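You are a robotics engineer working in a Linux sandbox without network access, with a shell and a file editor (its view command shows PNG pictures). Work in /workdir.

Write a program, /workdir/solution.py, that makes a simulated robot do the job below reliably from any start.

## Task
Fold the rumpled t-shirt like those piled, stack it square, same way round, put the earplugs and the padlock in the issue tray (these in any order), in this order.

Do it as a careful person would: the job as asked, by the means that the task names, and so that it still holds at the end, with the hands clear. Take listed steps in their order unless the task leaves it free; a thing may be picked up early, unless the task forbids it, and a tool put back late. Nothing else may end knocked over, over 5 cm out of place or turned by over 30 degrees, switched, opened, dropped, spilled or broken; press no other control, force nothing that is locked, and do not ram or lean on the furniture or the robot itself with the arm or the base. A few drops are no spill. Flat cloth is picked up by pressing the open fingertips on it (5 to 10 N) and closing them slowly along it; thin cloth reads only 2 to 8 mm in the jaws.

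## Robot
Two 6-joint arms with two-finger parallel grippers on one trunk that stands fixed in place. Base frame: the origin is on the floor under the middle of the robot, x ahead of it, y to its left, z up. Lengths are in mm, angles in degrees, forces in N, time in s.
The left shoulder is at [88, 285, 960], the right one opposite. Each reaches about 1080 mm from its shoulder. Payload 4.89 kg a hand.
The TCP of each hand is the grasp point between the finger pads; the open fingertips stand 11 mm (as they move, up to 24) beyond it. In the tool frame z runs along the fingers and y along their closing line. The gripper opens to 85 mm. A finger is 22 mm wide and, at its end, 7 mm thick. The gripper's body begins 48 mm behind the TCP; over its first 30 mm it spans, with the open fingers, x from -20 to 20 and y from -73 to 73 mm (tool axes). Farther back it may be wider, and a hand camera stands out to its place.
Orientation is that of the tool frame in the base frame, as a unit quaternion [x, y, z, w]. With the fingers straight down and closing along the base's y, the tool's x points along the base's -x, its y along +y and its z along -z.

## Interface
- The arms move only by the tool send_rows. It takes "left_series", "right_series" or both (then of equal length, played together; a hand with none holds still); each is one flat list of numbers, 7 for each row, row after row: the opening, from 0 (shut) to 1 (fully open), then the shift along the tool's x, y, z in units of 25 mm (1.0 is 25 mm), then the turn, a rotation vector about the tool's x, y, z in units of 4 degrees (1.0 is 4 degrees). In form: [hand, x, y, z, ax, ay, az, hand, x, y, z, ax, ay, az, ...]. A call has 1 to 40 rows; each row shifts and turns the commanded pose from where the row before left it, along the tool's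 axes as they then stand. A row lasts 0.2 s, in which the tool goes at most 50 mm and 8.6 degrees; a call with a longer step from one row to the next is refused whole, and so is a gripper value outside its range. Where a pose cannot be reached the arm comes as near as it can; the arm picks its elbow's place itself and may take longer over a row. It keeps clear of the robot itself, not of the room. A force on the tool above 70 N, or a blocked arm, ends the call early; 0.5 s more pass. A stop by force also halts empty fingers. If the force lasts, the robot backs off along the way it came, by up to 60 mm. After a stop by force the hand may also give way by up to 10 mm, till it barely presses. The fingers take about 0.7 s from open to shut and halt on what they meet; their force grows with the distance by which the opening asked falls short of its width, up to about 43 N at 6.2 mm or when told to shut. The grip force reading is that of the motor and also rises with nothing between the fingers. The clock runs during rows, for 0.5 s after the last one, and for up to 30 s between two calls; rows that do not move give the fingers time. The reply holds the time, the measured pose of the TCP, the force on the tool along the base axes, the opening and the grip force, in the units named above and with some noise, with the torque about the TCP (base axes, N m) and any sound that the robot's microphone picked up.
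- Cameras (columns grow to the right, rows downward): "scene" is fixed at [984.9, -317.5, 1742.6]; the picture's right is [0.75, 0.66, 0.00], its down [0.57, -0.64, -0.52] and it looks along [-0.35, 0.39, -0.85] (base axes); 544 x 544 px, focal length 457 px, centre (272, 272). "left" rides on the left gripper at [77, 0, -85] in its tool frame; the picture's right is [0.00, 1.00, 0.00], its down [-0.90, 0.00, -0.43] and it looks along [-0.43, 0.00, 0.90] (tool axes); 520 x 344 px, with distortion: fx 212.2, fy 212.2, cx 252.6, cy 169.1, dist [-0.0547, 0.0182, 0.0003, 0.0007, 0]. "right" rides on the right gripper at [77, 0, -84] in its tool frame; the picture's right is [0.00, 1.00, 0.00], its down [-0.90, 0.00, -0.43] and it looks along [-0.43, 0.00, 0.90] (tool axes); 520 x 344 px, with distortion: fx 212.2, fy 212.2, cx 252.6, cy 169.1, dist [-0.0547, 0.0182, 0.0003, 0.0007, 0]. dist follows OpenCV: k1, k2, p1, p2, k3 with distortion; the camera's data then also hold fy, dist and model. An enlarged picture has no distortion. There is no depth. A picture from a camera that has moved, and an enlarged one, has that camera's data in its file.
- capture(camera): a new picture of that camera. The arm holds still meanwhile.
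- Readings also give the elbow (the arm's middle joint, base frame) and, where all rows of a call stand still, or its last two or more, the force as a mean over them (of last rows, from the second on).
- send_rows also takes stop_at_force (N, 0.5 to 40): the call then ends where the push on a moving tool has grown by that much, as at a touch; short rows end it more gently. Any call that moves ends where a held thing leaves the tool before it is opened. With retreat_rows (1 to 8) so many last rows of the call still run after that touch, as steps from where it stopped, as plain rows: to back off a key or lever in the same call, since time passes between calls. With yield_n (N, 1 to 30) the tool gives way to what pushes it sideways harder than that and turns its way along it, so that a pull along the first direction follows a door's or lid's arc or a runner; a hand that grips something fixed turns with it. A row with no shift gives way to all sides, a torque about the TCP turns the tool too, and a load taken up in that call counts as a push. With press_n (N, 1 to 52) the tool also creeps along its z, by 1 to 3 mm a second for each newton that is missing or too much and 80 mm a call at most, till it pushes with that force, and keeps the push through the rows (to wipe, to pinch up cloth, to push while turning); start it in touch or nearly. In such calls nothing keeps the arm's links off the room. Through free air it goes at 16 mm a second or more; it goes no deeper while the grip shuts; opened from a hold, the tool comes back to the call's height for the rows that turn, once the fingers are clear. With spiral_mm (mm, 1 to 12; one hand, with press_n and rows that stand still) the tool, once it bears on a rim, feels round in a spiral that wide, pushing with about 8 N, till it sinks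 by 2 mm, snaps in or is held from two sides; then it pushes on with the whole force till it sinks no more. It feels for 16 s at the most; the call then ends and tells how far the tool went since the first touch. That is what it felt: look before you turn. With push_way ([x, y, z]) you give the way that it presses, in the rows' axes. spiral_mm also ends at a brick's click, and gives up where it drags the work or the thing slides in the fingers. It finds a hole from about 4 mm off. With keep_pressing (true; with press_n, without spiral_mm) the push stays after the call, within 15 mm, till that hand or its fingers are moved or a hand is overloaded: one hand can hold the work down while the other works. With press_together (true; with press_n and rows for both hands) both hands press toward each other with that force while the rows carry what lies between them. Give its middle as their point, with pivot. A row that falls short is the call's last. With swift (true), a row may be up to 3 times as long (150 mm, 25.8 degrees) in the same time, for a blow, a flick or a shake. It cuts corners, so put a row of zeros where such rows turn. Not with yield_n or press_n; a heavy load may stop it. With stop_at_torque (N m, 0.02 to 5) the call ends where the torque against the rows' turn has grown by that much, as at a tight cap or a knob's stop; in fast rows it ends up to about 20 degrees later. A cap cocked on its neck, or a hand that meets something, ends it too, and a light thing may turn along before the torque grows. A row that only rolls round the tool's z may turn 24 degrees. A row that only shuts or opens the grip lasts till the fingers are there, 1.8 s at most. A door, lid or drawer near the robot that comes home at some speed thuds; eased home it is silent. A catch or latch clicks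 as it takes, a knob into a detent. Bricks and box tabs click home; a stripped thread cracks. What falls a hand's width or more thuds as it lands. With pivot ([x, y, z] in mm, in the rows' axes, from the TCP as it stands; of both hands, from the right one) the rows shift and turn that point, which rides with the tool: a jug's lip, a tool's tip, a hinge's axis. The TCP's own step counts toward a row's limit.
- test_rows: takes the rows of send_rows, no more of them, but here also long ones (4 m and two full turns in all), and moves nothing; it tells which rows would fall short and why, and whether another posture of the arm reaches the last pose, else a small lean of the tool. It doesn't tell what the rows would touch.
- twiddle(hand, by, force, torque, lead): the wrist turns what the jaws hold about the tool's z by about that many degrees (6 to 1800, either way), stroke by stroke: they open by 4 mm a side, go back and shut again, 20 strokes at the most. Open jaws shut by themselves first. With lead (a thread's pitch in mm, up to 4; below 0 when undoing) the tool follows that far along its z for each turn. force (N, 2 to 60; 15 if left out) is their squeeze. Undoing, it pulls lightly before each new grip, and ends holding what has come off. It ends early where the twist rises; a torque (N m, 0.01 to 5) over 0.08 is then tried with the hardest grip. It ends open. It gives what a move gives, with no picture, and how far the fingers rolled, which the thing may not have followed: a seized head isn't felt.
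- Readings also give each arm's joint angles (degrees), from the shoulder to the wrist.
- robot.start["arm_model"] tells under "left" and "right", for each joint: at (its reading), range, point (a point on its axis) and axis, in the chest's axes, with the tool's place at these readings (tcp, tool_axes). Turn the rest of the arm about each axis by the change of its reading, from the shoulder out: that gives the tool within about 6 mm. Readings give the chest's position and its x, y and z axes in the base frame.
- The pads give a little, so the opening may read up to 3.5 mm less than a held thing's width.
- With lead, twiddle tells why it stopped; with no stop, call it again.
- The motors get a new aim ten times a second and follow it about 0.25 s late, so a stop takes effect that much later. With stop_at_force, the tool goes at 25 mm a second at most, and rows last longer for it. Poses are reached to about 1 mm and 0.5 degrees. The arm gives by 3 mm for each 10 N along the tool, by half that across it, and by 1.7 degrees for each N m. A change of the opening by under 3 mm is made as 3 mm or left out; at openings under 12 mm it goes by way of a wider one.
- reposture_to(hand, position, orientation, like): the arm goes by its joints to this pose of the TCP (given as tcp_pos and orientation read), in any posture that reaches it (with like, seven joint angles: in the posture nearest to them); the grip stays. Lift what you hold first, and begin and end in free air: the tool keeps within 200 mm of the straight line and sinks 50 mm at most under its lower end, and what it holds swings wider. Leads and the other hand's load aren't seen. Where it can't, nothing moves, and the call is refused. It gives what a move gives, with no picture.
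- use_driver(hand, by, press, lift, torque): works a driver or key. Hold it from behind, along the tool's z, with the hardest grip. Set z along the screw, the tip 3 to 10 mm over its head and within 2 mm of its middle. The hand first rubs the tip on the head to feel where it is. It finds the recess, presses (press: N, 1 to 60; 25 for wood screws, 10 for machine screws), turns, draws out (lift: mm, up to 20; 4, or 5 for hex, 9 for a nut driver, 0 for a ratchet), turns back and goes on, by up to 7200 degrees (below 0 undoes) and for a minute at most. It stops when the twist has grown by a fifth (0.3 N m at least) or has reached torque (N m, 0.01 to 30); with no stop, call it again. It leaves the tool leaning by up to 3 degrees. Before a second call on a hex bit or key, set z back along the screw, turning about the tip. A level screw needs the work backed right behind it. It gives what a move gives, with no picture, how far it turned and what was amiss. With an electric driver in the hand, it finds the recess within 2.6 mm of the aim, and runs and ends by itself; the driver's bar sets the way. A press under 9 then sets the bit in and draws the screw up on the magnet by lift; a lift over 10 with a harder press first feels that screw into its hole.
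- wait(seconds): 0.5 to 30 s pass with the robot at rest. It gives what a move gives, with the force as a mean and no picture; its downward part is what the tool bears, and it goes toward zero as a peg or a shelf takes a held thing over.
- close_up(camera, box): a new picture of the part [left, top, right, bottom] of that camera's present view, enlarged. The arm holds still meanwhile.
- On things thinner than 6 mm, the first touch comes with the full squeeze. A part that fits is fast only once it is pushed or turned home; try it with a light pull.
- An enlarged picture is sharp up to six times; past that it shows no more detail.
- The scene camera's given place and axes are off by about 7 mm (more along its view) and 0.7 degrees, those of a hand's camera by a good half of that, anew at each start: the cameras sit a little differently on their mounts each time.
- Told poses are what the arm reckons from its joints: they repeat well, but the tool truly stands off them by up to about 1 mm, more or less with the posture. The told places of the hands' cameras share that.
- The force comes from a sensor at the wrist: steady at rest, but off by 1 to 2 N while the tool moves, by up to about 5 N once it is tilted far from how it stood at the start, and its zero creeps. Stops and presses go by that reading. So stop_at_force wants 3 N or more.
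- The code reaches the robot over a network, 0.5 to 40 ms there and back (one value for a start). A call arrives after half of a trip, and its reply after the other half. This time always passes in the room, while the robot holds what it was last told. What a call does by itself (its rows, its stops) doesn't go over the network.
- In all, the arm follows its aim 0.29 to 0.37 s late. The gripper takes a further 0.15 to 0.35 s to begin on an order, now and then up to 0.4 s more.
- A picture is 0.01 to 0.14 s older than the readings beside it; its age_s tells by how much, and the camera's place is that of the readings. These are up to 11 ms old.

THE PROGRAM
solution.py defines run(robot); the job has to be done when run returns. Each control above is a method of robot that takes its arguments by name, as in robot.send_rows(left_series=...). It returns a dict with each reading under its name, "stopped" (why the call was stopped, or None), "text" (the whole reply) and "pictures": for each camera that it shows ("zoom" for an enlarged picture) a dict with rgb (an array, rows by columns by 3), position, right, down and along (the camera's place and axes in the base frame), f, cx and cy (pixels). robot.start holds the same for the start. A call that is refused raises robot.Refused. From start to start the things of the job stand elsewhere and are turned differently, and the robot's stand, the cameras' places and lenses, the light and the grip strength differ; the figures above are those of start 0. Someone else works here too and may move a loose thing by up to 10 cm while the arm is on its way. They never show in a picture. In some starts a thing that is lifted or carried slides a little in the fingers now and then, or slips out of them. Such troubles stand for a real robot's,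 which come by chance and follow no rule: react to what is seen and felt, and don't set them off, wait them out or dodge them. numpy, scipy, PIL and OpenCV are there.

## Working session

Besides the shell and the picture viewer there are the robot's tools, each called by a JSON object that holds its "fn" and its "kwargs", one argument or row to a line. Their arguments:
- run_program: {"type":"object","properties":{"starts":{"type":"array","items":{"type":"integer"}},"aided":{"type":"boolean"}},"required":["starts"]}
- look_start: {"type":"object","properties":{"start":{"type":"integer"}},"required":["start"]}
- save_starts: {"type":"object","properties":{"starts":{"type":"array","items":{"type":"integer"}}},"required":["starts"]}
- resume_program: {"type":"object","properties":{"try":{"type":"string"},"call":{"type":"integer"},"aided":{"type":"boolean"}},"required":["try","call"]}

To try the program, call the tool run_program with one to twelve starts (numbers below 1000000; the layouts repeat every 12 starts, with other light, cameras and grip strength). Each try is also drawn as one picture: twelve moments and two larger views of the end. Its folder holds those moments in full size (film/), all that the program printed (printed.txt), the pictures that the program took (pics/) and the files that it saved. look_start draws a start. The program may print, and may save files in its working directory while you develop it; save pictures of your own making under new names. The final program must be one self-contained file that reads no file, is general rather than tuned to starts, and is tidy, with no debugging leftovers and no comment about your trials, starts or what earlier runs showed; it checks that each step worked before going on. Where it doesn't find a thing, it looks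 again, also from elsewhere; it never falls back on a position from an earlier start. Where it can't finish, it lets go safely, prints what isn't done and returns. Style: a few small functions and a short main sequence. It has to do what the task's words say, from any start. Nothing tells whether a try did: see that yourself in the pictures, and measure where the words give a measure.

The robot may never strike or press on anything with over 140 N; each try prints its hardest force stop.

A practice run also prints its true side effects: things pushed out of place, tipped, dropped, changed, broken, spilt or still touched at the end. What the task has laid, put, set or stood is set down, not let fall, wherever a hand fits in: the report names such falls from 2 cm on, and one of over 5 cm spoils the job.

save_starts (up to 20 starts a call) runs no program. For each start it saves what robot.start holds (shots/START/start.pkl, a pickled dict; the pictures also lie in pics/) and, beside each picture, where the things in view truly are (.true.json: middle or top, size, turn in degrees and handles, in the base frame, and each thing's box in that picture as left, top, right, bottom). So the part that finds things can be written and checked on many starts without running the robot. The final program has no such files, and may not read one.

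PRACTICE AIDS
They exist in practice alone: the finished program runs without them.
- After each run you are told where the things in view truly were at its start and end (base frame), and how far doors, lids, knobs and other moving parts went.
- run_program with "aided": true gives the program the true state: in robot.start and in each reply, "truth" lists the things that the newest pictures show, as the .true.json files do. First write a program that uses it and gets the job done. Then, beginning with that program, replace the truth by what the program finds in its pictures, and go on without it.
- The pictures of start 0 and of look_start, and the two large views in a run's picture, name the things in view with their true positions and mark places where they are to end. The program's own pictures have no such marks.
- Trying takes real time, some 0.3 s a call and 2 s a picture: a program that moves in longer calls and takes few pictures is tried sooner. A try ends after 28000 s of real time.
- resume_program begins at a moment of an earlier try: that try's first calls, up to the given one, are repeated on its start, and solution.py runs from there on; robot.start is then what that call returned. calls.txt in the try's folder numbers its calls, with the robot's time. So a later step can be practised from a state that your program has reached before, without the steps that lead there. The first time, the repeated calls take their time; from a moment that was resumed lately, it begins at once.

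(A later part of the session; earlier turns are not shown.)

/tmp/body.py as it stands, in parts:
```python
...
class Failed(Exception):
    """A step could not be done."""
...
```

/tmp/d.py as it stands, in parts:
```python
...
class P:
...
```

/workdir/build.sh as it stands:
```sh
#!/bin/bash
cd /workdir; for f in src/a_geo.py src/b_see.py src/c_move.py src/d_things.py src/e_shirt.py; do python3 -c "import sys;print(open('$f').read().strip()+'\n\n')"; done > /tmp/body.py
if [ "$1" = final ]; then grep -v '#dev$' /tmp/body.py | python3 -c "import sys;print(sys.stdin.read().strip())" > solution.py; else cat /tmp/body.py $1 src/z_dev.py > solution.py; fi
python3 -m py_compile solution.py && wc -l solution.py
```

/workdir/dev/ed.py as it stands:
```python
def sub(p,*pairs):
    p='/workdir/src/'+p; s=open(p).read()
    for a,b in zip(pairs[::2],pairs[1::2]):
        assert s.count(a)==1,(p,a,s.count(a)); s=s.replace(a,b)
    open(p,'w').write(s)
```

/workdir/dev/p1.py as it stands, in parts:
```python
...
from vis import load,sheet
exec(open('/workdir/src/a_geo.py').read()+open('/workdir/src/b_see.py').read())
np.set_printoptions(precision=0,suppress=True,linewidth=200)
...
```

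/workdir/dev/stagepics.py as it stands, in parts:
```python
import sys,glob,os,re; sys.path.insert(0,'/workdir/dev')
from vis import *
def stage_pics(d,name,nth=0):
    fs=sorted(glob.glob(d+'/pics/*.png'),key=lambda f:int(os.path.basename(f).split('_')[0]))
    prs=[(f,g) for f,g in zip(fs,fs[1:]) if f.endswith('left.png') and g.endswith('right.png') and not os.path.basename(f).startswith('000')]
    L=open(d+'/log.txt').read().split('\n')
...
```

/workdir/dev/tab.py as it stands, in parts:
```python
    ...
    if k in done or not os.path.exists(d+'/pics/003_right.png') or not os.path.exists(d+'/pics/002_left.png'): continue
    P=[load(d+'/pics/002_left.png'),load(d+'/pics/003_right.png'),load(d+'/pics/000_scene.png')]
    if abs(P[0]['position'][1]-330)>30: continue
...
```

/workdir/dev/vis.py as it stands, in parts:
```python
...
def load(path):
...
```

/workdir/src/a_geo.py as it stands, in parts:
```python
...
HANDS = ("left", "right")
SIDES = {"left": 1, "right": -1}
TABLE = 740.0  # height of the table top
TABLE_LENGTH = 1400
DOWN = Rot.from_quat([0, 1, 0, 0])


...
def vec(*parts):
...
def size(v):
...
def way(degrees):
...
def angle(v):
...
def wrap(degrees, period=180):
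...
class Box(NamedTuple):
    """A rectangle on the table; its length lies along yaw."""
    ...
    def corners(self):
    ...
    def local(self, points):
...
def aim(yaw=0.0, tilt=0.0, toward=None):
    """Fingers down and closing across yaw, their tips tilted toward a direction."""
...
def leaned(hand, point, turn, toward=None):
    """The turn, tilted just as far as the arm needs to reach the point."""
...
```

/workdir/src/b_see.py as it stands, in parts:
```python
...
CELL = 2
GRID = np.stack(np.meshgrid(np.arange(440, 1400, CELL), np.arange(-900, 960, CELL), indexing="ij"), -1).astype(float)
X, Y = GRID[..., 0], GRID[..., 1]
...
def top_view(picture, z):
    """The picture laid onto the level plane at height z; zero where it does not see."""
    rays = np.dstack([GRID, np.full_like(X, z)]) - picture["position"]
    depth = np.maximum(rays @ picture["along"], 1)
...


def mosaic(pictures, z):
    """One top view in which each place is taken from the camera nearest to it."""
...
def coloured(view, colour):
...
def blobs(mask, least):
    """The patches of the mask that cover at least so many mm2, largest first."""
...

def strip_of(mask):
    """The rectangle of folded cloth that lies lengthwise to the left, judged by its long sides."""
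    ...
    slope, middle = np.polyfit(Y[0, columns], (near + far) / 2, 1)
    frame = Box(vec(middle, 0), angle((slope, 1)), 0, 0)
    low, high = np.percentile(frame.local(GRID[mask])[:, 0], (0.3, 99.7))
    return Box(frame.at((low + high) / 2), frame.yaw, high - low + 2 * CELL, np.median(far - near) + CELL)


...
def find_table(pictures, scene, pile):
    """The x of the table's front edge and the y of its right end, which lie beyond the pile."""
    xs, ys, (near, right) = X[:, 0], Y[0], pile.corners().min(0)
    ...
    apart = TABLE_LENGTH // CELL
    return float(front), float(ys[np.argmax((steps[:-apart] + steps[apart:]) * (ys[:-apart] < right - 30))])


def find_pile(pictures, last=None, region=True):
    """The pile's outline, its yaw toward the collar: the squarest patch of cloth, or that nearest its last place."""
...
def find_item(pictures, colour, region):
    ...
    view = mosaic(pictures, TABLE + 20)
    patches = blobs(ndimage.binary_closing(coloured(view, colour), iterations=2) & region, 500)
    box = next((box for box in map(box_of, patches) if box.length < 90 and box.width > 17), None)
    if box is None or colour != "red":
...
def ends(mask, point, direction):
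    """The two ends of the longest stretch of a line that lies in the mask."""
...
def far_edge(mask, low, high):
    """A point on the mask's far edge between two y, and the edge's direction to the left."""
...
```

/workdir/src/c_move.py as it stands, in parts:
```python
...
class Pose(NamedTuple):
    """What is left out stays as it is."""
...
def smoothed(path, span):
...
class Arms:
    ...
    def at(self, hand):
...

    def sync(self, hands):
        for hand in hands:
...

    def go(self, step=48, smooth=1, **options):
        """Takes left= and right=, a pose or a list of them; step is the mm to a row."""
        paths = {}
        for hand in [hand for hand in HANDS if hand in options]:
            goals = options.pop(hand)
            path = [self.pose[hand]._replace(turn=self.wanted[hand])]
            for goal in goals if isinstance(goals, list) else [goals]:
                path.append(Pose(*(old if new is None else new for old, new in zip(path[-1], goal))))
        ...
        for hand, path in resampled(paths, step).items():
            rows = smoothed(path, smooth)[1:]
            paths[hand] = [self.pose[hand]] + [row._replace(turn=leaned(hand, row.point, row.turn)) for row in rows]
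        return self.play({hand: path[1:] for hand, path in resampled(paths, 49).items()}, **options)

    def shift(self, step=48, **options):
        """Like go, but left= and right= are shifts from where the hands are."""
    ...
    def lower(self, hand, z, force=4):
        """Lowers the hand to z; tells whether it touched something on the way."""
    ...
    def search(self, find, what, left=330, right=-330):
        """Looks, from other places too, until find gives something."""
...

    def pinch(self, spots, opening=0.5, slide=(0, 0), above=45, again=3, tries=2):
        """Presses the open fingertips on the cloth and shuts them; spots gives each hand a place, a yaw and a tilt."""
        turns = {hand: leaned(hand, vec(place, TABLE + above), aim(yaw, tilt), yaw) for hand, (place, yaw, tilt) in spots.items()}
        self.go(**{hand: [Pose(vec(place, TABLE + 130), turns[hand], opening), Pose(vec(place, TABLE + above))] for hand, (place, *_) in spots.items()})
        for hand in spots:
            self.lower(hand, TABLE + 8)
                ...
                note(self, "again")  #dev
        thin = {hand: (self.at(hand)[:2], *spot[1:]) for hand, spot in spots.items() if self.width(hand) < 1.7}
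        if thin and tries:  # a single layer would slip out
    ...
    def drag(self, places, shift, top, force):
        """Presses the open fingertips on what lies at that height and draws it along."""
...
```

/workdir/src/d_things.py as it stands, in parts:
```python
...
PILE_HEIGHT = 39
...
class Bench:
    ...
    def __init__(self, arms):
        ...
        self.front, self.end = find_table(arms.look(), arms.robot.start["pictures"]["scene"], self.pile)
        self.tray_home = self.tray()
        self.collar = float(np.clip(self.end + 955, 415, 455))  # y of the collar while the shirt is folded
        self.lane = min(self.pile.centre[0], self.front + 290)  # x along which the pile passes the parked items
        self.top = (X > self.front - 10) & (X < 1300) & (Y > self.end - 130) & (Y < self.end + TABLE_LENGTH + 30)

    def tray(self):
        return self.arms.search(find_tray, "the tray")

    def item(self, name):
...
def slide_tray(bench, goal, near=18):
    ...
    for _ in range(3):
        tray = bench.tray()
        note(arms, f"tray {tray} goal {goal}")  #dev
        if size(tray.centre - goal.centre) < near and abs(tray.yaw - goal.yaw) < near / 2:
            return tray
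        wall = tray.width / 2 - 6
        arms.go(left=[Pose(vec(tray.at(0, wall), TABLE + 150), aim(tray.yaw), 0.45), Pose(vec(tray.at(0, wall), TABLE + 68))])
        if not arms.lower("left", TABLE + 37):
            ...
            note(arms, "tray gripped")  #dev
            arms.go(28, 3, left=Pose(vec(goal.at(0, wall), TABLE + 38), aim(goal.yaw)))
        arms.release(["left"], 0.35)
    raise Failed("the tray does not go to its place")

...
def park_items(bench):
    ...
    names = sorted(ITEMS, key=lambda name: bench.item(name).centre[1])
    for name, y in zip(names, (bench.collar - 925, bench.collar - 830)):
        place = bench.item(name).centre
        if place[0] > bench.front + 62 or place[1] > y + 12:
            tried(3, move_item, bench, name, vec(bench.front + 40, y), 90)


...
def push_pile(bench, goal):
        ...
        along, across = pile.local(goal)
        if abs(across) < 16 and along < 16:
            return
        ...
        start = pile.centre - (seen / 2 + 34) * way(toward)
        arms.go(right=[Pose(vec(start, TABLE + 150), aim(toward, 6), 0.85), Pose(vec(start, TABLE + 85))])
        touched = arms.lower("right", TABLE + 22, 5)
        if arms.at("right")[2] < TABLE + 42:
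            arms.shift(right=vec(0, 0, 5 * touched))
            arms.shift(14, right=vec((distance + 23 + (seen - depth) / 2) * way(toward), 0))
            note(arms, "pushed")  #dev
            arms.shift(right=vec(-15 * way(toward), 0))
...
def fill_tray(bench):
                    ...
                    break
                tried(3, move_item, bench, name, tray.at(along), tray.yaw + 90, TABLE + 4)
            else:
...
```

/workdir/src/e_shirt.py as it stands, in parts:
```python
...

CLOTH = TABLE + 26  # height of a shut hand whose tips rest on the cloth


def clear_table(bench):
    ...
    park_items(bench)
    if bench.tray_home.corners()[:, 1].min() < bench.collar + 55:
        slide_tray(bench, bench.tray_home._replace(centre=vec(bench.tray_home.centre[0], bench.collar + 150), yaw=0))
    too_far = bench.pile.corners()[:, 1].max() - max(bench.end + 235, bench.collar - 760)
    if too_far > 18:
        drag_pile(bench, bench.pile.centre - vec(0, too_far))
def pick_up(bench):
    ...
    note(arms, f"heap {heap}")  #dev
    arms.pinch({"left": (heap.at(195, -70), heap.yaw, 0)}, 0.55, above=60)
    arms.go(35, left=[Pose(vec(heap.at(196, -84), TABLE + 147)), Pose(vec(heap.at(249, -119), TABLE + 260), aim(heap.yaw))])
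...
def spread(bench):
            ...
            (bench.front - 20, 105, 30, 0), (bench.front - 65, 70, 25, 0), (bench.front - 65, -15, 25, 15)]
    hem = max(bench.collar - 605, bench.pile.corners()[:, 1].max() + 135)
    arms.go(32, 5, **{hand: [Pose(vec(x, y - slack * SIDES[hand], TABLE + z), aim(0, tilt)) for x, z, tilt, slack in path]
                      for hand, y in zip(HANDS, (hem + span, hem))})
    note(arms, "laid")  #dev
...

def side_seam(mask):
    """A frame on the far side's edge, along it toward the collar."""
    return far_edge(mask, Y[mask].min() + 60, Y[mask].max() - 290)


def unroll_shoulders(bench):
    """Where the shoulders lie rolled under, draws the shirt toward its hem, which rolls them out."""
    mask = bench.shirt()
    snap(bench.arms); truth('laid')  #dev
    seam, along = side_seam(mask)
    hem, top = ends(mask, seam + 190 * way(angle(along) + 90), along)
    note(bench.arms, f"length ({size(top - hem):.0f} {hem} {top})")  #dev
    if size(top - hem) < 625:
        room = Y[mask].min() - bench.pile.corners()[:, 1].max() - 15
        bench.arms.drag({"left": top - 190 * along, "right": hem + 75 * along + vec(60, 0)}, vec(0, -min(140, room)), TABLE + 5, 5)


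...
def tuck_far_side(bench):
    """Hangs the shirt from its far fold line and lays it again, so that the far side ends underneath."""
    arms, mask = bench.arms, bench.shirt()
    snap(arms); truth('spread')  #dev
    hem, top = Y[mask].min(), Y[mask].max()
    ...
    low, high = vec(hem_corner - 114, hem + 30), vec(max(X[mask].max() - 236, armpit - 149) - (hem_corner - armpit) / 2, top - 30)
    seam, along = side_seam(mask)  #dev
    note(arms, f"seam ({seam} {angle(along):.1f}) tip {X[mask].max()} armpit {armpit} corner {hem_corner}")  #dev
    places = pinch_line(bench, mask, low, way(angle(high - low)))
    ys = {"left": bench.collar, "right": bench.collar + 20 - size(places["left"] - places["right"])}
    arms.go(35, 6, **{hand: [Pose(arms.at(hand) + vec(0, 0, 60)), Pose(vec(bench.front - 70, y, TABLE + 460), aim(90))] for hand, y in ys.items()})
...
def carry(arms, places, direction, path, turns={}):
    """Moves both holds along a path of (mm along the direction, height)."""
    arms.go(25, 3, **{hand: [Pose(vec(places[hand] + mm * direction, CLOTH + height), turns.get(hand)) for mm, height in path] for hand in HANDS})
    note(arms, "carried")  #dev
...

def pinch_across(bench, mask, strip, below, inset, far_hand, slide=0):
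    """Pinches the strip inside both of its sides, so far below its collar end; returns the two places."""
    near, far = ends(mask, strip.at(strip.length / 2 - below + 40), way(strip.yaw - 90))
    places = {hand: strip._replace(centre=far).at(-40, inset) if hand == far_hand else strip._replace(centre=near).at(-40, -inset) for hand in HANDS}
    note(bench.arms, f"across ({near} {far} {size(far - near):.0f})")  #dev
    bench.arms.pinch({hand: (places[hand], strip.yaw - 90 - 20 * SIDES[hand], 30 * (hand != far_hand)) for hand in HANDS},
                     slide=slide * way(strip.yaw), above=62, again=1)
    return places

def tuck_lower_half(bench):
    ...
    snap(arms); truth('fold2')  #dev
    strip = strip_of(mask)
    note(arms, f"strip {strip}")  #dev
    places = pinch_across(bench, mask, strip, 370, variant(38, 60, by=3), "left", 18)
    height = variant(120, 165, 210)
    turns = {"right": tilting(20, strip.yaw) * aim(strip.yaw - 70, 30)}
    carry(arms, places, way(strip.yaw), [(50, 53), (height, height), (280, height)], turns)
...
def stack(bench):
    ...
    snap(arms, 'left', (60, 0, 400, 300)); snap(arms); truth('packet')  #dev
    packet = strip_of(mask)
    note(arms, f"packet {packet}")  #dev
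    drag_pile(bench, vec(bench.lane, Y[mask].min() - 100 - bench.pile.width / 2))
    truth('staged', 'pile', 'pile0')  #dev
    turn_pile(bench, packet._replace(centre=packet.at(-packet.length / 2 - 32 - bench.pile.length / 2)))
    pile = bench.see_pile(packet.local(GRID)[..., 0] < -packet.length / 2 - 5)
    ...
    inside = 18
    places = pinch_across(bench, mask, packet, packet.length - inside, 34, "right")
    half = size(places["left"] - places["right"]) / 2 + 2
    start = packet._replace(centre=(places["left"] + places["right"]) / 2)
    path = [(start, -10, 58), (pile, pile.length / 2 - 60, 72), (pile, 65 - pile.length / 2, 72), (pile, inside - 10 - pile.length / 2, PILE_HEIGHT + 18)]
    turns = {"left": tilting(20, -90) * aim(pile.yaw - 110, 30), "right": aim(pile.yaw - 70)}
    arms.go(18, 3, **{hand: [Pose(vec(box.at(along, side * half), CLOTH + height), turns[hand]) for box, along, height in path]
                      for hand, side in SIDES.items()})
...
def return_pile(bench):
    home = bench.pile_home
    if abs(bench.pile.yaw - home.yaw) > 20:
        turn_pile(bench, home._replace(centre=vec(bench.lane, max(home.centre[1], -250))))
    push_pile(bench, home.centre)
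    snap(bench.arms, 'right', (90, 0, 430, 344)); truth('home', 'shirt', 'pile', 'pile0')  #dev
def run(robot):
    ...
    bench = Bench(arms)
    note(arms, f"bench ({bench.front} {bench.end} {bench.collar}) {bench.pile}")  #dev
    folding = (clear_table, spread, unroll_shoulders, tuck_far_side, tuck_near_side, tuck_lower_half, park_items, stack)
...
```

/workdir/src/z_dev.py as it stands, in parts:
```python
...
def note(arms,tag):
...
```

```bash
cd /workdir; cp -r src /tmp/src_023; python3 - <<'E'
import sys; sys.path.insert(0,'dev')
from ed import sub
sub('a_geo.py','''DOWN = Rot.from_quat([0, 1, 0, 0])
''','''TIP = 22  # from the TCP to the tips of the shut fingers
DOWN = Rot.from_quat([0, 1, 0, 0])
''')
sub('b_see.py','''    frame = Box(vec(middle, 0), angle((slope, 1)), 0, 0)
    low, high = np.percentile(frame.local(GRID[mask])[:, 0], (0.3, 99.7))
    return Box(frame.at((low + high) / 2), frame.yaw, high - low + 2 * CELL, np.median(far - near) + CELL)
''','''    return spanning(mask, Box(vec(middle, 0), angle((slope, 1)), 0, np.median(far - near) + CELL))
''','''def strip_of(mask):''','''def spanning(mask, box):
    """The box, its two ends moved to those of the mask."""
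    low, high = np.percentile(box.local(GRID[mask])[:, 0], (0.3, 99.7))
    return box._replace(centre=box.at((low + high) / 2), length=high - low + 2 * CELL)


def strip_of(mask):''',
'''    return float(front), float(ys[np.argmax((steps[:-apart] + steps[apart:]) * (ys[:-apart] < right - 30))])''',
'''    return float(front), float(ys[np.argmax((steps[:-apart] + steps[apart:]) * (abs(ys[:-apart] - right + 100) < 70))])''',
'''which lie beyond the pile."""''','''which lie just beyond the pile."""''',
'''    patches = blobs(ndimage.binary_closing(coloured(view, colour), iterations=2) & region, 500)
''','''    for cloth in blobs(coloured(view, "orange"), 20000):
        region = region & ~cloth
    patches = blobs(ndimage.binary_closing(coloured(view, colour), iterations=2) & region, 500)
''')
sub('c_move.py','''    def sync(self, hands):''','''    def tip(self, hand):
        return self.at(hand) + self.pose[hand].turn.apply([0, 0, TIP])

    def sync(self, hands):''',
'''    def go(self, step=48, smooth=1, **options):
        """Takes left= and right=, a pose or a list of them; step is the mm to a row."""
        paths = {}
        for hand in [hand for hand in HANDS if hand in options]:
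            goals = options.pop(hand)
            path = [self.pose[hand]._replace(turn=self.wanted[hand])]
''','''    def go(self, step=48, smooth=1, tips=False, **options):
        """Takes left= and right=, a pose or a list of them, of the TCP or else the fingertips; step is the mm to a row."""
        paths, offset = {}, vec(0, 0, TIP * tips)
        for hand in [hand for hand in HANDS if hand in options]:
            goals = options.pop(hand)
            path = [Pose(self.tip(hand) if tips else self.at(hand), self.wanted[hand], self.pose[hand].opening)]
''','''            rows = smoothed(path, smooth)[1:]
            paths[hand] = [self.pose[hand]] + [row._replace(turn=leaned(hand, row.point, row.turn)) for row in rows]
''','''            rows = [row._replace(turn=leaned(hand, row.point + offset, row.turn)) for row in smoothed(path, smooth)[1:]]
            paths[hand] = [self.pose[hand]] + [row._replace(point=row.point - row.turn.apply(offset)) for row in rows]
''','''slide=(0, 0), above=45, again''','''slide=(0, 0), above=24, again''',
'''vec(place, TABLE + above), aim(yaw, tilt), yaw)''','''vec(place, TABLE + above + TIP), aim(yaw, tilt), yaw)''',
'''        self.go(**{hand: [Pose(vec(place, TABLE + 130), turns[hand], opening), Pose(vec(place, TABLE + above))] for hand, (place, *_) in spots.items()})
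''','''        self.go(tips=True, **{hand: [Pose(vec(place, TABLE + z), turns[hand], opening) for z in (110, above)] for hand, (place, *_) in spots.items()})
''','''(self.at(hand)[:2], *spot[1:])''','''(self.tip(hand)[:2], *spot[1:])''')
sub('d_things.py','''        self.tray_home = self.tray()
        self.collar = float(np.clip(self.end + 955, 415, 455))  # y of the collar while the shirt is folded
        self.lane = min(self.pile.centre[0], self.front + 290)  # x along which the pile passes the parked items
''','''        self.tray = self.tray_home = arms.search(find_tray, "the tray", 470)
        self.hem = float(np.clip(self.end + 520, -190, -160))  # y at which the shirt's hem is first laid
        self.strip = None  # the shirt with both sides folded in
''','''    def tray(self):
        return self.arms.search(find_tray, "the tray")
''','''    def see_tray(self):
        self.tray = self.arms.search(find_tray, "the tray", np.clip(self.tray.centre[1], 10, 560))
        return self.tray
''','''        tray = bench.tray()
        note''','''        tray = bench.see_tray()
        note''','''        wall = tray.width / 2 - 6
''','''        wall = min(tray.width, bench.tray_home.width) / 2 - 5
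''','''aim(goal.yaw)))
''','''aim(goal.yaw)))
            bench.tray = goal
''','''                tray = bench.tray()
                if''','''                tray = bench.see_tray()
                if''',
'''    for name, y in zip(names, (bench.collar - 925, bench.collar - 830)):
        place = bench.item(name).centre
        if place[0] > bench.front + 62 or place[1] > y + 12:
            tried(3, move_item, bench, name, vec(bench.front + 40, y), 90)
''','''    for name, y in zip(names, (0, 74)):
        item, goal = bench.item(name), vec(bench.front + 38, max(bench.end + 42, -590) + y)
        if size(item.centre - goal) > 22 or abs(wrap(item.yaw, 90)) > 20:
            tried(4, move_item, bench, name, goal, 0)
''','''        if abs(across) < 16 and along < 16:''','''        if abs(across) < 16 and along < 22:''',
'''        arms.go(right=[Pose(vec(start, TABLE + 150), aim(toward, 6), 0.85), Pose(vec(start, TABLE + 85))])
        touched = arms.lower("right", TABLE + 22, 5)
        if arms.at("right")[2] < TABLE + 42:
            arms.shift(right=vec(0, 0, 5 * touched))
            arms.shift(14, right=vec((distance + 23 + (seen - depth) / 2) * way(toward), 0))
''','''        stroke = (distance + 23 + (seen - depth) / 2) * way(toward)
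        turn = leaned("right", vec(start + stroke, TABLE + 20), leaned("right", vec(start, TABLE + 20), aim(toward, 6)))
        arms.go(right=[Pose(vec(start, TABLE + z), turn, 0.7) for z in (150, 85)])
        arms.lower("right", TABLE + 10)
        note(arms, "push touch")  #dev
        if arms.at("right")[2] < TABLE + 36:
            arms.shift(right=vec(0, 0, 4))
            arms.shift(14, right=vec(stroke, 0))
''','''tried(3, move_item, bench, name, tray.at(along)''','''tried(4, move_item, bench, name, tray.at(along)''')
sub('e_shirt.py','''CLOTH = TABLE + 26  # height of a shut hand whose tips rest on the cloth
''','''CLOTH = TABLE + 4  # height of fingertips that rest on the cloth
COLLAR = 415  # y of the collar while the shirt is folded
INSET = 38  # of the two holds from the sides of the strip
''','''    if bench.tray_home.corners()[:, 1].min() < bench.collar + 55:
        slide_tray(bench, bench.tray_home._replace(centre=vec(bench.tray_home.centre[0], bench.collar + 150), yaw=0))
    too_far = bench.pile.corners()[:, 1].max() - max(bench.end + 235, bench.collar - 760)
''','''    if bench.tray.corners()[:, 1].min() < bench.hem + 660:
        slide_tray(bench, bench.tray._replace(centre=vec(bench.tray.centre[0], bench.hem + 755), yaw=0))
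    too_far = bench.pile.corners()[:, 1].max() - max(bench.end + 235, bench.hem - 260)
''','0.55, above=60)','0.55, above=38)',
'''    hem = max(bench.collar - 605, bench.pile.corners()[:, 1].max() + 135)
''','','zip(HANDS, (hem + span, hem))','zip(HANDS, (bench.hem + span, bench.hem))',
'''    mask = bench.shirt()
    snap(bench.arms); truth('laid')  #dev
    seam, along = side_seam(mask)
    hem, top = ends(mask, seam + 190 * way(angle(along) + 90), along)
    note(bench.arms, f"length ({size(top - hem):.0f} {hem} {top})")  #dev
    if size(top - hem) < 625:
        room = Y[mask].min() - bench.pile.corners()[:, 1].max() - 15
        bench.arms.drag({"left": top - 190 * along, "right": hem + 75 * along + vec(60, 0)}, vec(0, -min(140, room)), TABLE + 5, 5)
''','''    for enough in (645, variant(615, 615, 615, 635), 605):
        mask = bench.shirt(right=-230)
        snap(bench.arms); truth('laid')  #dev
        seam, along = far_edge(mask, Y[mask].min() + 60, Y[mask].max() - 290)
        hem, top = ends(mask, seam + 190 * way(angle(along) + 90), along)
        note(bench.arms, f"length ({size(top - hem):.0f} {hem} {top})")  #dev
        if size(top - hem) > enough:
            return
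        room, pull = Y[mask].min() - bench.pile.corners()[:, 1].max() - 15, 2 * (675 - size(top - hem))
        back = vec(0, min(pull - room, 130) if room < 70 else 0)
        if back.any():
            bench.arms.drag({"left": top - 45 * along, "right": hem + 130 * along + vec(60, 0)}, back, TABLE + 15, 5)
        bench.arms.drag({"left": top + back - 190 * along, "right": hem + back + 75 * along + vec(60, 0)},
                        vec(0, -min(pull, room + back[1])), TABLE + 5, 5)
''','''def side_seam(mask):
    """A frame on the far side's edge, along it toward the collar."""
    return far_edge(mask, Y[mask].min() + 60, Y[mask].max() - 290)


''','','''    arms, mask = bench.arms, bench.shirt()
    snap(arms); truth('spread')''','''    arms, mask = bench.arms, bench.shirt(left=280, right=-230)
    snap(arms); truth('spread')''','seam, along = side_seam(mask)  #dev','seam, along = far_edge(mask, Y[mask].min() + 60, Y[mask].max() - 290)  #dev',
'''{"left": bench.collar, "right": bench.collar + 20''','''{"left": COLLAR, "right": COLLAR + 20''',
'''    arms.go(25, 3, **{hand: [Pose(vec(places[hand] + mm''','''    arms.go(25, 3, True, **{hand: [Pose(vec(places[hand] + mm''',
'''def pinch_across(bench, mask, strip, below, inset, far_hand, slide=0):
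    """Pinches the strip inside both of its sides, so far below its collar end; returns the two places."""
    near, far = ends(mask, strip.at(strip.length / 2 - below + 40), way(strip.yaw - 90))
    places = {hand: strip._replace(centre=far).at(-40, inset) if hand == far_hand else strip._replace(centre=near).at(-40, -inset) for hand in HANDS}
    note(bench.arms, f"across ({near} {far} {size(far - near):.0f})")  #dev
    bench.arms.pinch({hand: (places[hand], strip.yaw - 90 - 20 * SIDES[hand], 30 * (hand != far_hand)) for hand in HANDS},
                     slide=slide * way(strip.yaw), above=62, again=1)
''','''def pinch_across(arms, strip, along, far_hand, slide=0):
    """Pinches the strip inside both of its sides, so far along from its middle; returns the two places."""
    places = {hand: strip.at(along, (strip.width / 2 - INSET) * (-1 if hand == far_hand else 1)) for hand in HANDS}
    arms.pinch({hand: (places[hand], strip.yaw - 90 - 20 * SIDES[hand], 30 * (hand != far_hand)) for hand in HANDS},
               slide=slide * way(strip.yaw), above=42, again=1)
''','''    strip = strip_of(mask)
    note''','''    strip = bench.strip = strip_of(mask)
    note''','''    places = pinch_across(bench, mask, strip, 370, variant(38, 60, by=3), "left", 18)
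    height = variant(120, 165, 210)
''','''    global INSET; INSET = variant(38, 30, by=3)  #dev
    places = pinch_across(arms, strip, strip.length / 2 - 370, "left", 18)
    height = variant(120, 120, 100)
''','''    packet = strip_of(mask)
''','''    packet = spanning(mask, bench.strip)
''','''vec(bench.lane, Y[mask].min() - 100 - bench.pile.width / 2))''','''vec(bench.front + 295, Y[mask].min() - 100 - bench.pile.width / 2))''',
'''-packet.length / 2 - 32 -''','''-packet.length / 2 - 26 -''',
'''    places = pinch_across(bench, mask, packet, packet.length - inside, 34, "right")
''','''    places = pinch_across(arms, packet, inside - packet.length / 2, "right")
''','inside - 10 - pile.length / 2, PILE_HEIGHT + 18)','inside - 3 - pile.length / 2, PILE_HEIGHT + 20)',
'''    arms.go(18, 3, **{hand''','''    arms.go(18, 3, True, **{hand''',
'''    home = bench.pile_home
    if abs(bench.pile.yaw - home.yaw) > 20:
        turn_pile(bench, home._replace(centre=vec(bench.lane, max(home.centre[1], -250))))
''','''    """Turns the pile back as near its place as both hands reach and pushes it the rest of the way."""
    home = bench.pile_home._replace(centre=np.maximum(bench.pile_home.centre, (bench.front + 290, -np.inf)))
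    if abs(bench.pile.yaw - home.yaw) > 20:
        turn_pile(bench, home._replace(centre=np.minimum(home.at(0, max(0, -250 - home.centre[1])), (965, np.inf))))
''','{bench.end} {bench.collar})','{bench.end} {bench.hem})')
E
./build.sh; cat > /tmp/c.py <<'E'
import sys; sys.path.insert(0,'/workdir/dev')
from stagepics import *
exec(open('/workdir/src/a_geo.py').read()); exec(open('/workdir/src/b_see.py').read())
from multiprocessing import Pool
F=[622,670,620,576,570,572,618,618,572,676,672,570];E=[-602,-754,-750,-648,-754,-542,-646,-594,-650,-650,-546,-756]
def ld(f):
    p=load(f)
    for k in ('position','right','down','along'): p[k]=np.array(p[k])
    return p
def one(d):
    s=int(re.findall(r'\d+',d)[-1]); k=s%12
    fs=sorted([f for f in glob.glob(d+'/pics/*.png') if f.endswith(('left.png','right.png')) and '/000' not in f],key=lambda f:int(os.path.basename(f).split('_')[0]))
    ps=[ld(f) for f in fs[:2]]; pile=find_pile(ps)
    if pile is None: return f'{s} no pile'
    f,e=find_table(ps,ld(d+'/pics/000_scene.png') if os.path.exists(d+'/pics/000_scene.png') else ld(f'/workdir/shots/{k}/pics/000_scene.png'),pile)
    o=f'{s} layout {k} front err {f-F[k]:.0f} end err {e-E[k]:.0f} (pile right - end {pile.corners()[:,1].min()-E[k]:.0f})'
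    ps=stage_pics(d,'spread')
    if ps and s>=60:
        m=blobs(coloured(mosaic(ps,744),'orange')&(X>f+4)&(Y>-335),30000)[0]
        seam, along = far_edge(m, Y[m].min() + 60, Y[m].max() - 290)
        o+=' len at 130/160/190/240: '+str([round(size(np.subtract(*ends(m, seam + i * way(angle(along) + 90), along)))) for i in (130,160,190,240)])
    return o
ds=sorted(d for d in glob.glob('/workdir/runs/0[012][0-9]_*') if os.path.basename(d)[:3] in ('009','014','018','020','023'))
with Pool(2) as P: print('\n'.join(P.map(one,ds)))
E
python3 /tmp/c.py; python3 /tmp/d.py 2>&1 | tail -40 | cut -c1-200
```

```text
886 solution.py
12 layout 0 front err 0 end err 0 (pile right - end 69)
13 layout 1 front err 2 end err 0 (pile right - end 95)
14 layout 2 front err 0 end err 0 (pile right - end 104)
15 layout 3 front err 0 end err 0 (pile right - end 97)
16 layout 4 front err 2 end err 42 (pile right - end 73)
17 layout 5 front err 0 end err 0 (pile right - end 102)
18 layout 6 front err 0 end err 0 (pile right - end 84)
19 layout 7 front err 0 end err 0 (pile right - end 88)
20 layout 8 front err -2 end err 2 (pile right - end 125)
21 layout 9 front err 0 end err 0 (pile right - end 93)
22 layout 10 front err 2 end err 0 (pile right - end 114)
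23 layout 11 front err 0 end err 0 (pile right - end 49)
36 layout 0 front err 0 end err 2 (pile right - end 71)
37 layout 1 front err -4 end err 4 (pile right - end 97)
38 layout 2 front err -4 end err 2 (pile right - end 93)
39 layout 3 front err -2 end err -6 (pile right - end 87)
40 layout 4 front err 0 end err 4 (pile right - end 60)
41 layout 5 front err -4 end err -8 (pile right - end 92)
42 layout 6 front err 2 end err -6 (pile right - end 87)
43 layout 7 front err 6 end err -6 (pile right - end 84)
44 layout 8 front err 10 end err 2 (pile right - end 120)
45 layout 9 front err -6 end err 2 (pile right - end 97)
46 layout 10 front err -2 end err -8 (pile right - end 100)
47 layout 11 front err -8 end err 2 (pile right - end 56)
48 layout 0 front err -4 end err -6 (pile right - end 71)
49 layout 1 front err 0 end err 0 (pile right - end 95)
50 layout 2 front err 8 end err 6 (pile right - end 93)
51 layout 3 front err -2 end err 8 (pile right - end 98)
52 layout 4 front err 0 end err 6 (pile right - end 60)
53 layout 5 front err 2 end err -4 (pile right - end 98)
54 layout 6 front err 0 end err -8 (pile right - end 86)
55 layout 7 front err -2 end err -4 (pile right - end 84)
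56 layout 8 front err 0 end err 2 (pile right - end 119)
57 layout 9 front err 4 end err 4 (pile right - end 101)
58 layout 10 front err 0 end err -8 (pile right - end 108)
59 layout 11 front err 2 end err 2 (pile right - end 53)
60 layout 0 front err 0 end err 8 (pile right - end 66)
61 layout 1 front err 4 end err 6 (pile right - end 91) len at 130/160/190/240: [649, 651, 665, 639]
62 layout 2 front err 6 end err 6 (pile right - end 90)
63 layout 3 front err -4 end err 0 (pile right - end 95) len at 130/160/190/240: [651, 655, 663, 632]
64 layout 4 front err -4 end err 6 (pile right - end 60) len at 130/160/190/240: [637, 631, 631, 591]
65 layout 5 front err 2 end err -8 (pile right - end 95) len at 130/160/190/240: [651, 654, 663, 633]
66 layout 6 front err 4 end err 2 (pile right - end 89) len at 130/160/190/240: [645, 649, 667, 649]
67 layout 7 front err 0 end err -2 (pile right - end 74) len at 130/160/190/240: [619, 611, 609, 619]
68 layout 8 front err -4 end err -2 (pile right - end 114) len at 130/160/190/240: [643, 633, 623, 622]
69 layout 9 front err -6 end err 2 (pile right - end 100)
70 layout 10 front err -10 end err -6 (pile right - end 110) len at 130/160/190/240: [617, 619, 621, 614]
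71 layout 11 front err 0 end err 8 (pile right - end 68) len at 130/160/190/240: [627, 618, 614, 600]
72 layout 0 front err 2 end err -2 (pile right - end 66) len at 130/160/190/240: [649, 651, 656, 639]
73 layout 1 front err 8 end err 4 (pile right - end 99) len at 130/160/190/240: [627, 635, 631, 599]
74 layout 2 front err -4 end err 2 (pile right - end 95) len at 130/160/190/240: [618, 596, 596, 583]
75 layout 3 front err -4 end err -4 (pile right - end 97) len at 130/160/190/240: [635, 633, 639, 621]
76 layout 4 front err 4 end err 6 (pile right - end 68) len at 130/160/190/240: [641, 649, 653, 625]
77 layout 5 front err -6 end err -8 (pile right - end 87) len at 130/160/190/240: [638, 636, 631, 621]
78 layout 6 front err 4 end err 0 (pile right - end 99) len at 130/160/190/240: [635, 646, 654, 643]
79 layout 7 front err 2 end err -14 (pile right - end 77) len at 130/160/190/240: [640, 652, 660, 648]
80 layout 8 front err -2 end err -2 (pile right - end 118) len at 130/160/190/240: [639, 630, 638, 616]
81 layout 9 front err 0 end err -4 (pile right - end 95) len at 130/160/190/240: [586, 580, 562, 554]
82 layout 10 front err 0 end err -18 (pile right - end 122) len at 130/160/190/240: [622, 618, 619, 599]
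83 layout 11 front err -2 end err 14 (pile right - end 63) len at 130/160/190/240: [627, 617, 617, 591]
#118 t=157.6 w=4 carried | l [864, 371, 962] F[0, 0, 0] w3 g20 | r [864, -222, 962] F[0, 0, 0] w3 g20
#119 t=160.3 w=5 taut | l [864, 415, 962] F[0, 0, 0] w3 g20 | r [864, -266, 962] F[0, 0, 0] w3 g20
#120 t=163.8 w=5 carried | l [668, 415, 775] F[0, 0, 0] w3 g20 | r [668, -266, 775] F[0, 0, 0] w3 g20
    fold2 own [[758, 264, 743], [861, 79, 755], [821, 199, 741], [827, 369, 741]] neck [894, 227, 742] open 0.26 top 804.0
#126 t=168.5 w=5 strip (centre=([807.,  75.]), yaw=89.3, length=(643.7), width=(266.0))
#129 t=177.4 w=5 touch | l [899, 27, 748] F[0, 0, 0] w42.5 g20 | r [701, 24, 748] F[0, 0, 0] w42.5 g20
#130 t=178.7 w=5 shut | l [899, 45, 748] F[0, 0, 0] w3 g20 | r [701, 42, 748] F[0, 0, 0] w3 g20
#131 t=182.6 w=5 carried | l [902, 307, 886] F[0, 0, 0] w3 g20 | r [704, 298, 881] F[0, 0, 0] w3 g20
    hang3 own [[758, 264, 743], [861, 79, 755], [821, 199, 741], [827, 369, 741]] neck [894, 227, 742] open 0.26 top 804.0
#133 t=186.7 w=5 carried | l [897, -13, 784] F[0, 0, 0] w3 g20 | r [700, -22, 779] F[0, 0, 0] w3 g20
    packet own [[758, 264, 743], [861, 79, 755], [821, 199, 741], [827, 369, 741]] neck [894, 227, 742] open 0.26 top 804.0 corners [[944, 380, 748], [797, 382, 749], [842, -127, 754], [895, -108, 762
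#140 t=191.6 w=5 packet (centre=([808., 206.]), yaw=89.3, length=(373.8), width=(266.0))
#144 t=201.2 w=5 squeezed | l [924, -209, 773] F[0, 0, 0] w25.5 g20 | r [979, -525, 773] F[0, 0, 0] w25.5 g20
#145 t=208.5 w=5 turned | l [643, -213, 773] F[0, 0, 0] w25.5 g20 | r [964, -217, 773] F[0, 0, 0] w25.5 g20
#149 t=213.5 w=5 pile (centre=([ 994., -371.]), yaw=7.8, length=357.9, width=291.2)
#152 t=222.2 w=5 touch | l [701, 42, 748] F[0, 0, 0] w42.5 g20 | r [896, 34, 748] F[0, 0, 0] w42.5 g20
#153 t=222.9 w=5 shut | l [701, 42, 748] F[0, 0, 0] w3 g20 | r [896, 34, 748] F[0, 0, 0] w3 g20
  CLOSE 31 body/cam [816. -32. 820.] [ 957. -103.  827.]
#155 t=236.1 w=5 slid | l [818, -278, 813] F[0, 0, 0] w3 g20 | r [845, -490, 825] F[0, 0, 0] w3 g20
#160 t=242.0 w=6 pile (centre=([ 994., -371.]), yaw=7.8, length=357.9, width=291.2)
    stacked own [[758, 264, 743], [861, 79, 755], [821, 199, 741], [827, 369, 741]] neck [894, 227, 742] open 0.26 top 804.0 corners [[944, 380, 748], [797, 382, 749], [842, -127, 754], [895, -108, 76
#164 t=242.9 w=6 pile (centre=([ 994., -371.]), yaw=7.8, length=357.9, width=291.2)
#166 t=249.9 w=6 push touch | l [690, 380, 1255] F[0, 0, 0] w85.0 g20 | r [1019, -549, 750] F[0, 0, 0] w59.49999999999999 g20
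#168 t=251.9 w=6 pushed | l [690, 380, 1255] F[0, 0, 0] w85.0 g20 | r [1013, -508, 754] F[0, 0, 0] w59.49999999999999 g20
#172 t=256.3 w=6 pile (centre=([ 994., -371.]), yaw=7.8, length=357.9, width=291.2)
#174 t=263.3 w=6 push touch | l [690, 380, 1255] F[0, 0, 0] w85.0 g20 | r [1019, -549, 750] F[0, 0, 0] w59.49999999999999 g20
#176 t=265.3 w=6 pushed | l [690, 380, 1255] F[0, 0, 0] w85.0 g20 | r [1013, -508, 754] F[0, 0, 0] w59.49999999999999 g20
#180 t=269.7 w=6 pile (centre=([ 994., -371.]), yaw=7.8, length=357.9, width=291.2)
#182 t=276.7 w=6 push touch | l [690, 380, 1255] F[0, 0, 0] w85.0 g20 | r [1019, -549, 750] F[0, 0, 0] w59.49999999999999 g20
#184 t=278.7 w=6 pushed | l [690, 380, 1255] F[0, 0, 0] w85.0 g20 | r [1013, -508, 754] F[0, 0, 0] w59.49999999999999 g20
#188 t=283.1 w=6 pile (centre=([ 994., -371.]), yaw=7.8, length=357.9, width=291.2)
#190 t=290.1 w=6 push touch | l [690, 380, 1255] F[0, 0, 0] w85.0 g20 | r [1019, -549, 750] F[0, 0, 0] w59.49999999999999 g20
#192 t=292.1 w=6 pushed | l [690, 380, 1255] F[0, 0, 0] w85.0 g20 | r [1013, -508, 754] F[0, 0, 0] w59.49999999999999 g20
#196 t=296.5 w=7 pile (centre=([ 994., -371.]), yaw=7.8, length=357.9, width=291.2)
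#198 t=303.5 w=7 push touch | l [690, 380, 1255] F[0, 0, 0] w85.0 g20 | r [1019, -549, 750] F[0, 0, 0] w59.49999999999999 g20
#200 t=305.5 w=7 pushed | l [690, 380, 1255] F[0, 0, 0] w85.0 g20 | r [1013, -508, 754] F[0, 0, 0] w59.49999999999999 g20
#204 t=309.9 w=7 pile (centre=([ 994., -371.]), yaw=7.8, length=357.9, width=291.2)
#206 t=316.9 w=7 push touch | l [690, 380, 1255] F[0, 0, 0] w85.0 g20 | r [1019, -549, 750] F[0, 0, 0] w59.49999999999999 g20
#208 t=318.9 w=7 pushed | l [690, 380, 1255] F[0, 0, 0] w85.0 g20 | r [1013, -508, 754] F[0, 0, 0] w59.49999999999999 g20
```

```bash
cd /workdir; python3 - <<'E'
import sys; sys.path.insert(0,'dev')
from ed import sub
sub('d_things.py','max(bench.end + 42, -590)','max(bench.end + 44, -555)')
sub('e_shirt.py','(645, variant(615, 615, 615, 635), 605)','(645, variant(615, 615, 615, 640), 590)','''room + back[1])), TABLE + 5, 5)
''','''room + back[1])), TABLE + 5, 5)
    raise Failed("the shoulders stay rolled under")
''')
E
./build.sh
```

```text
887 solution.py
```

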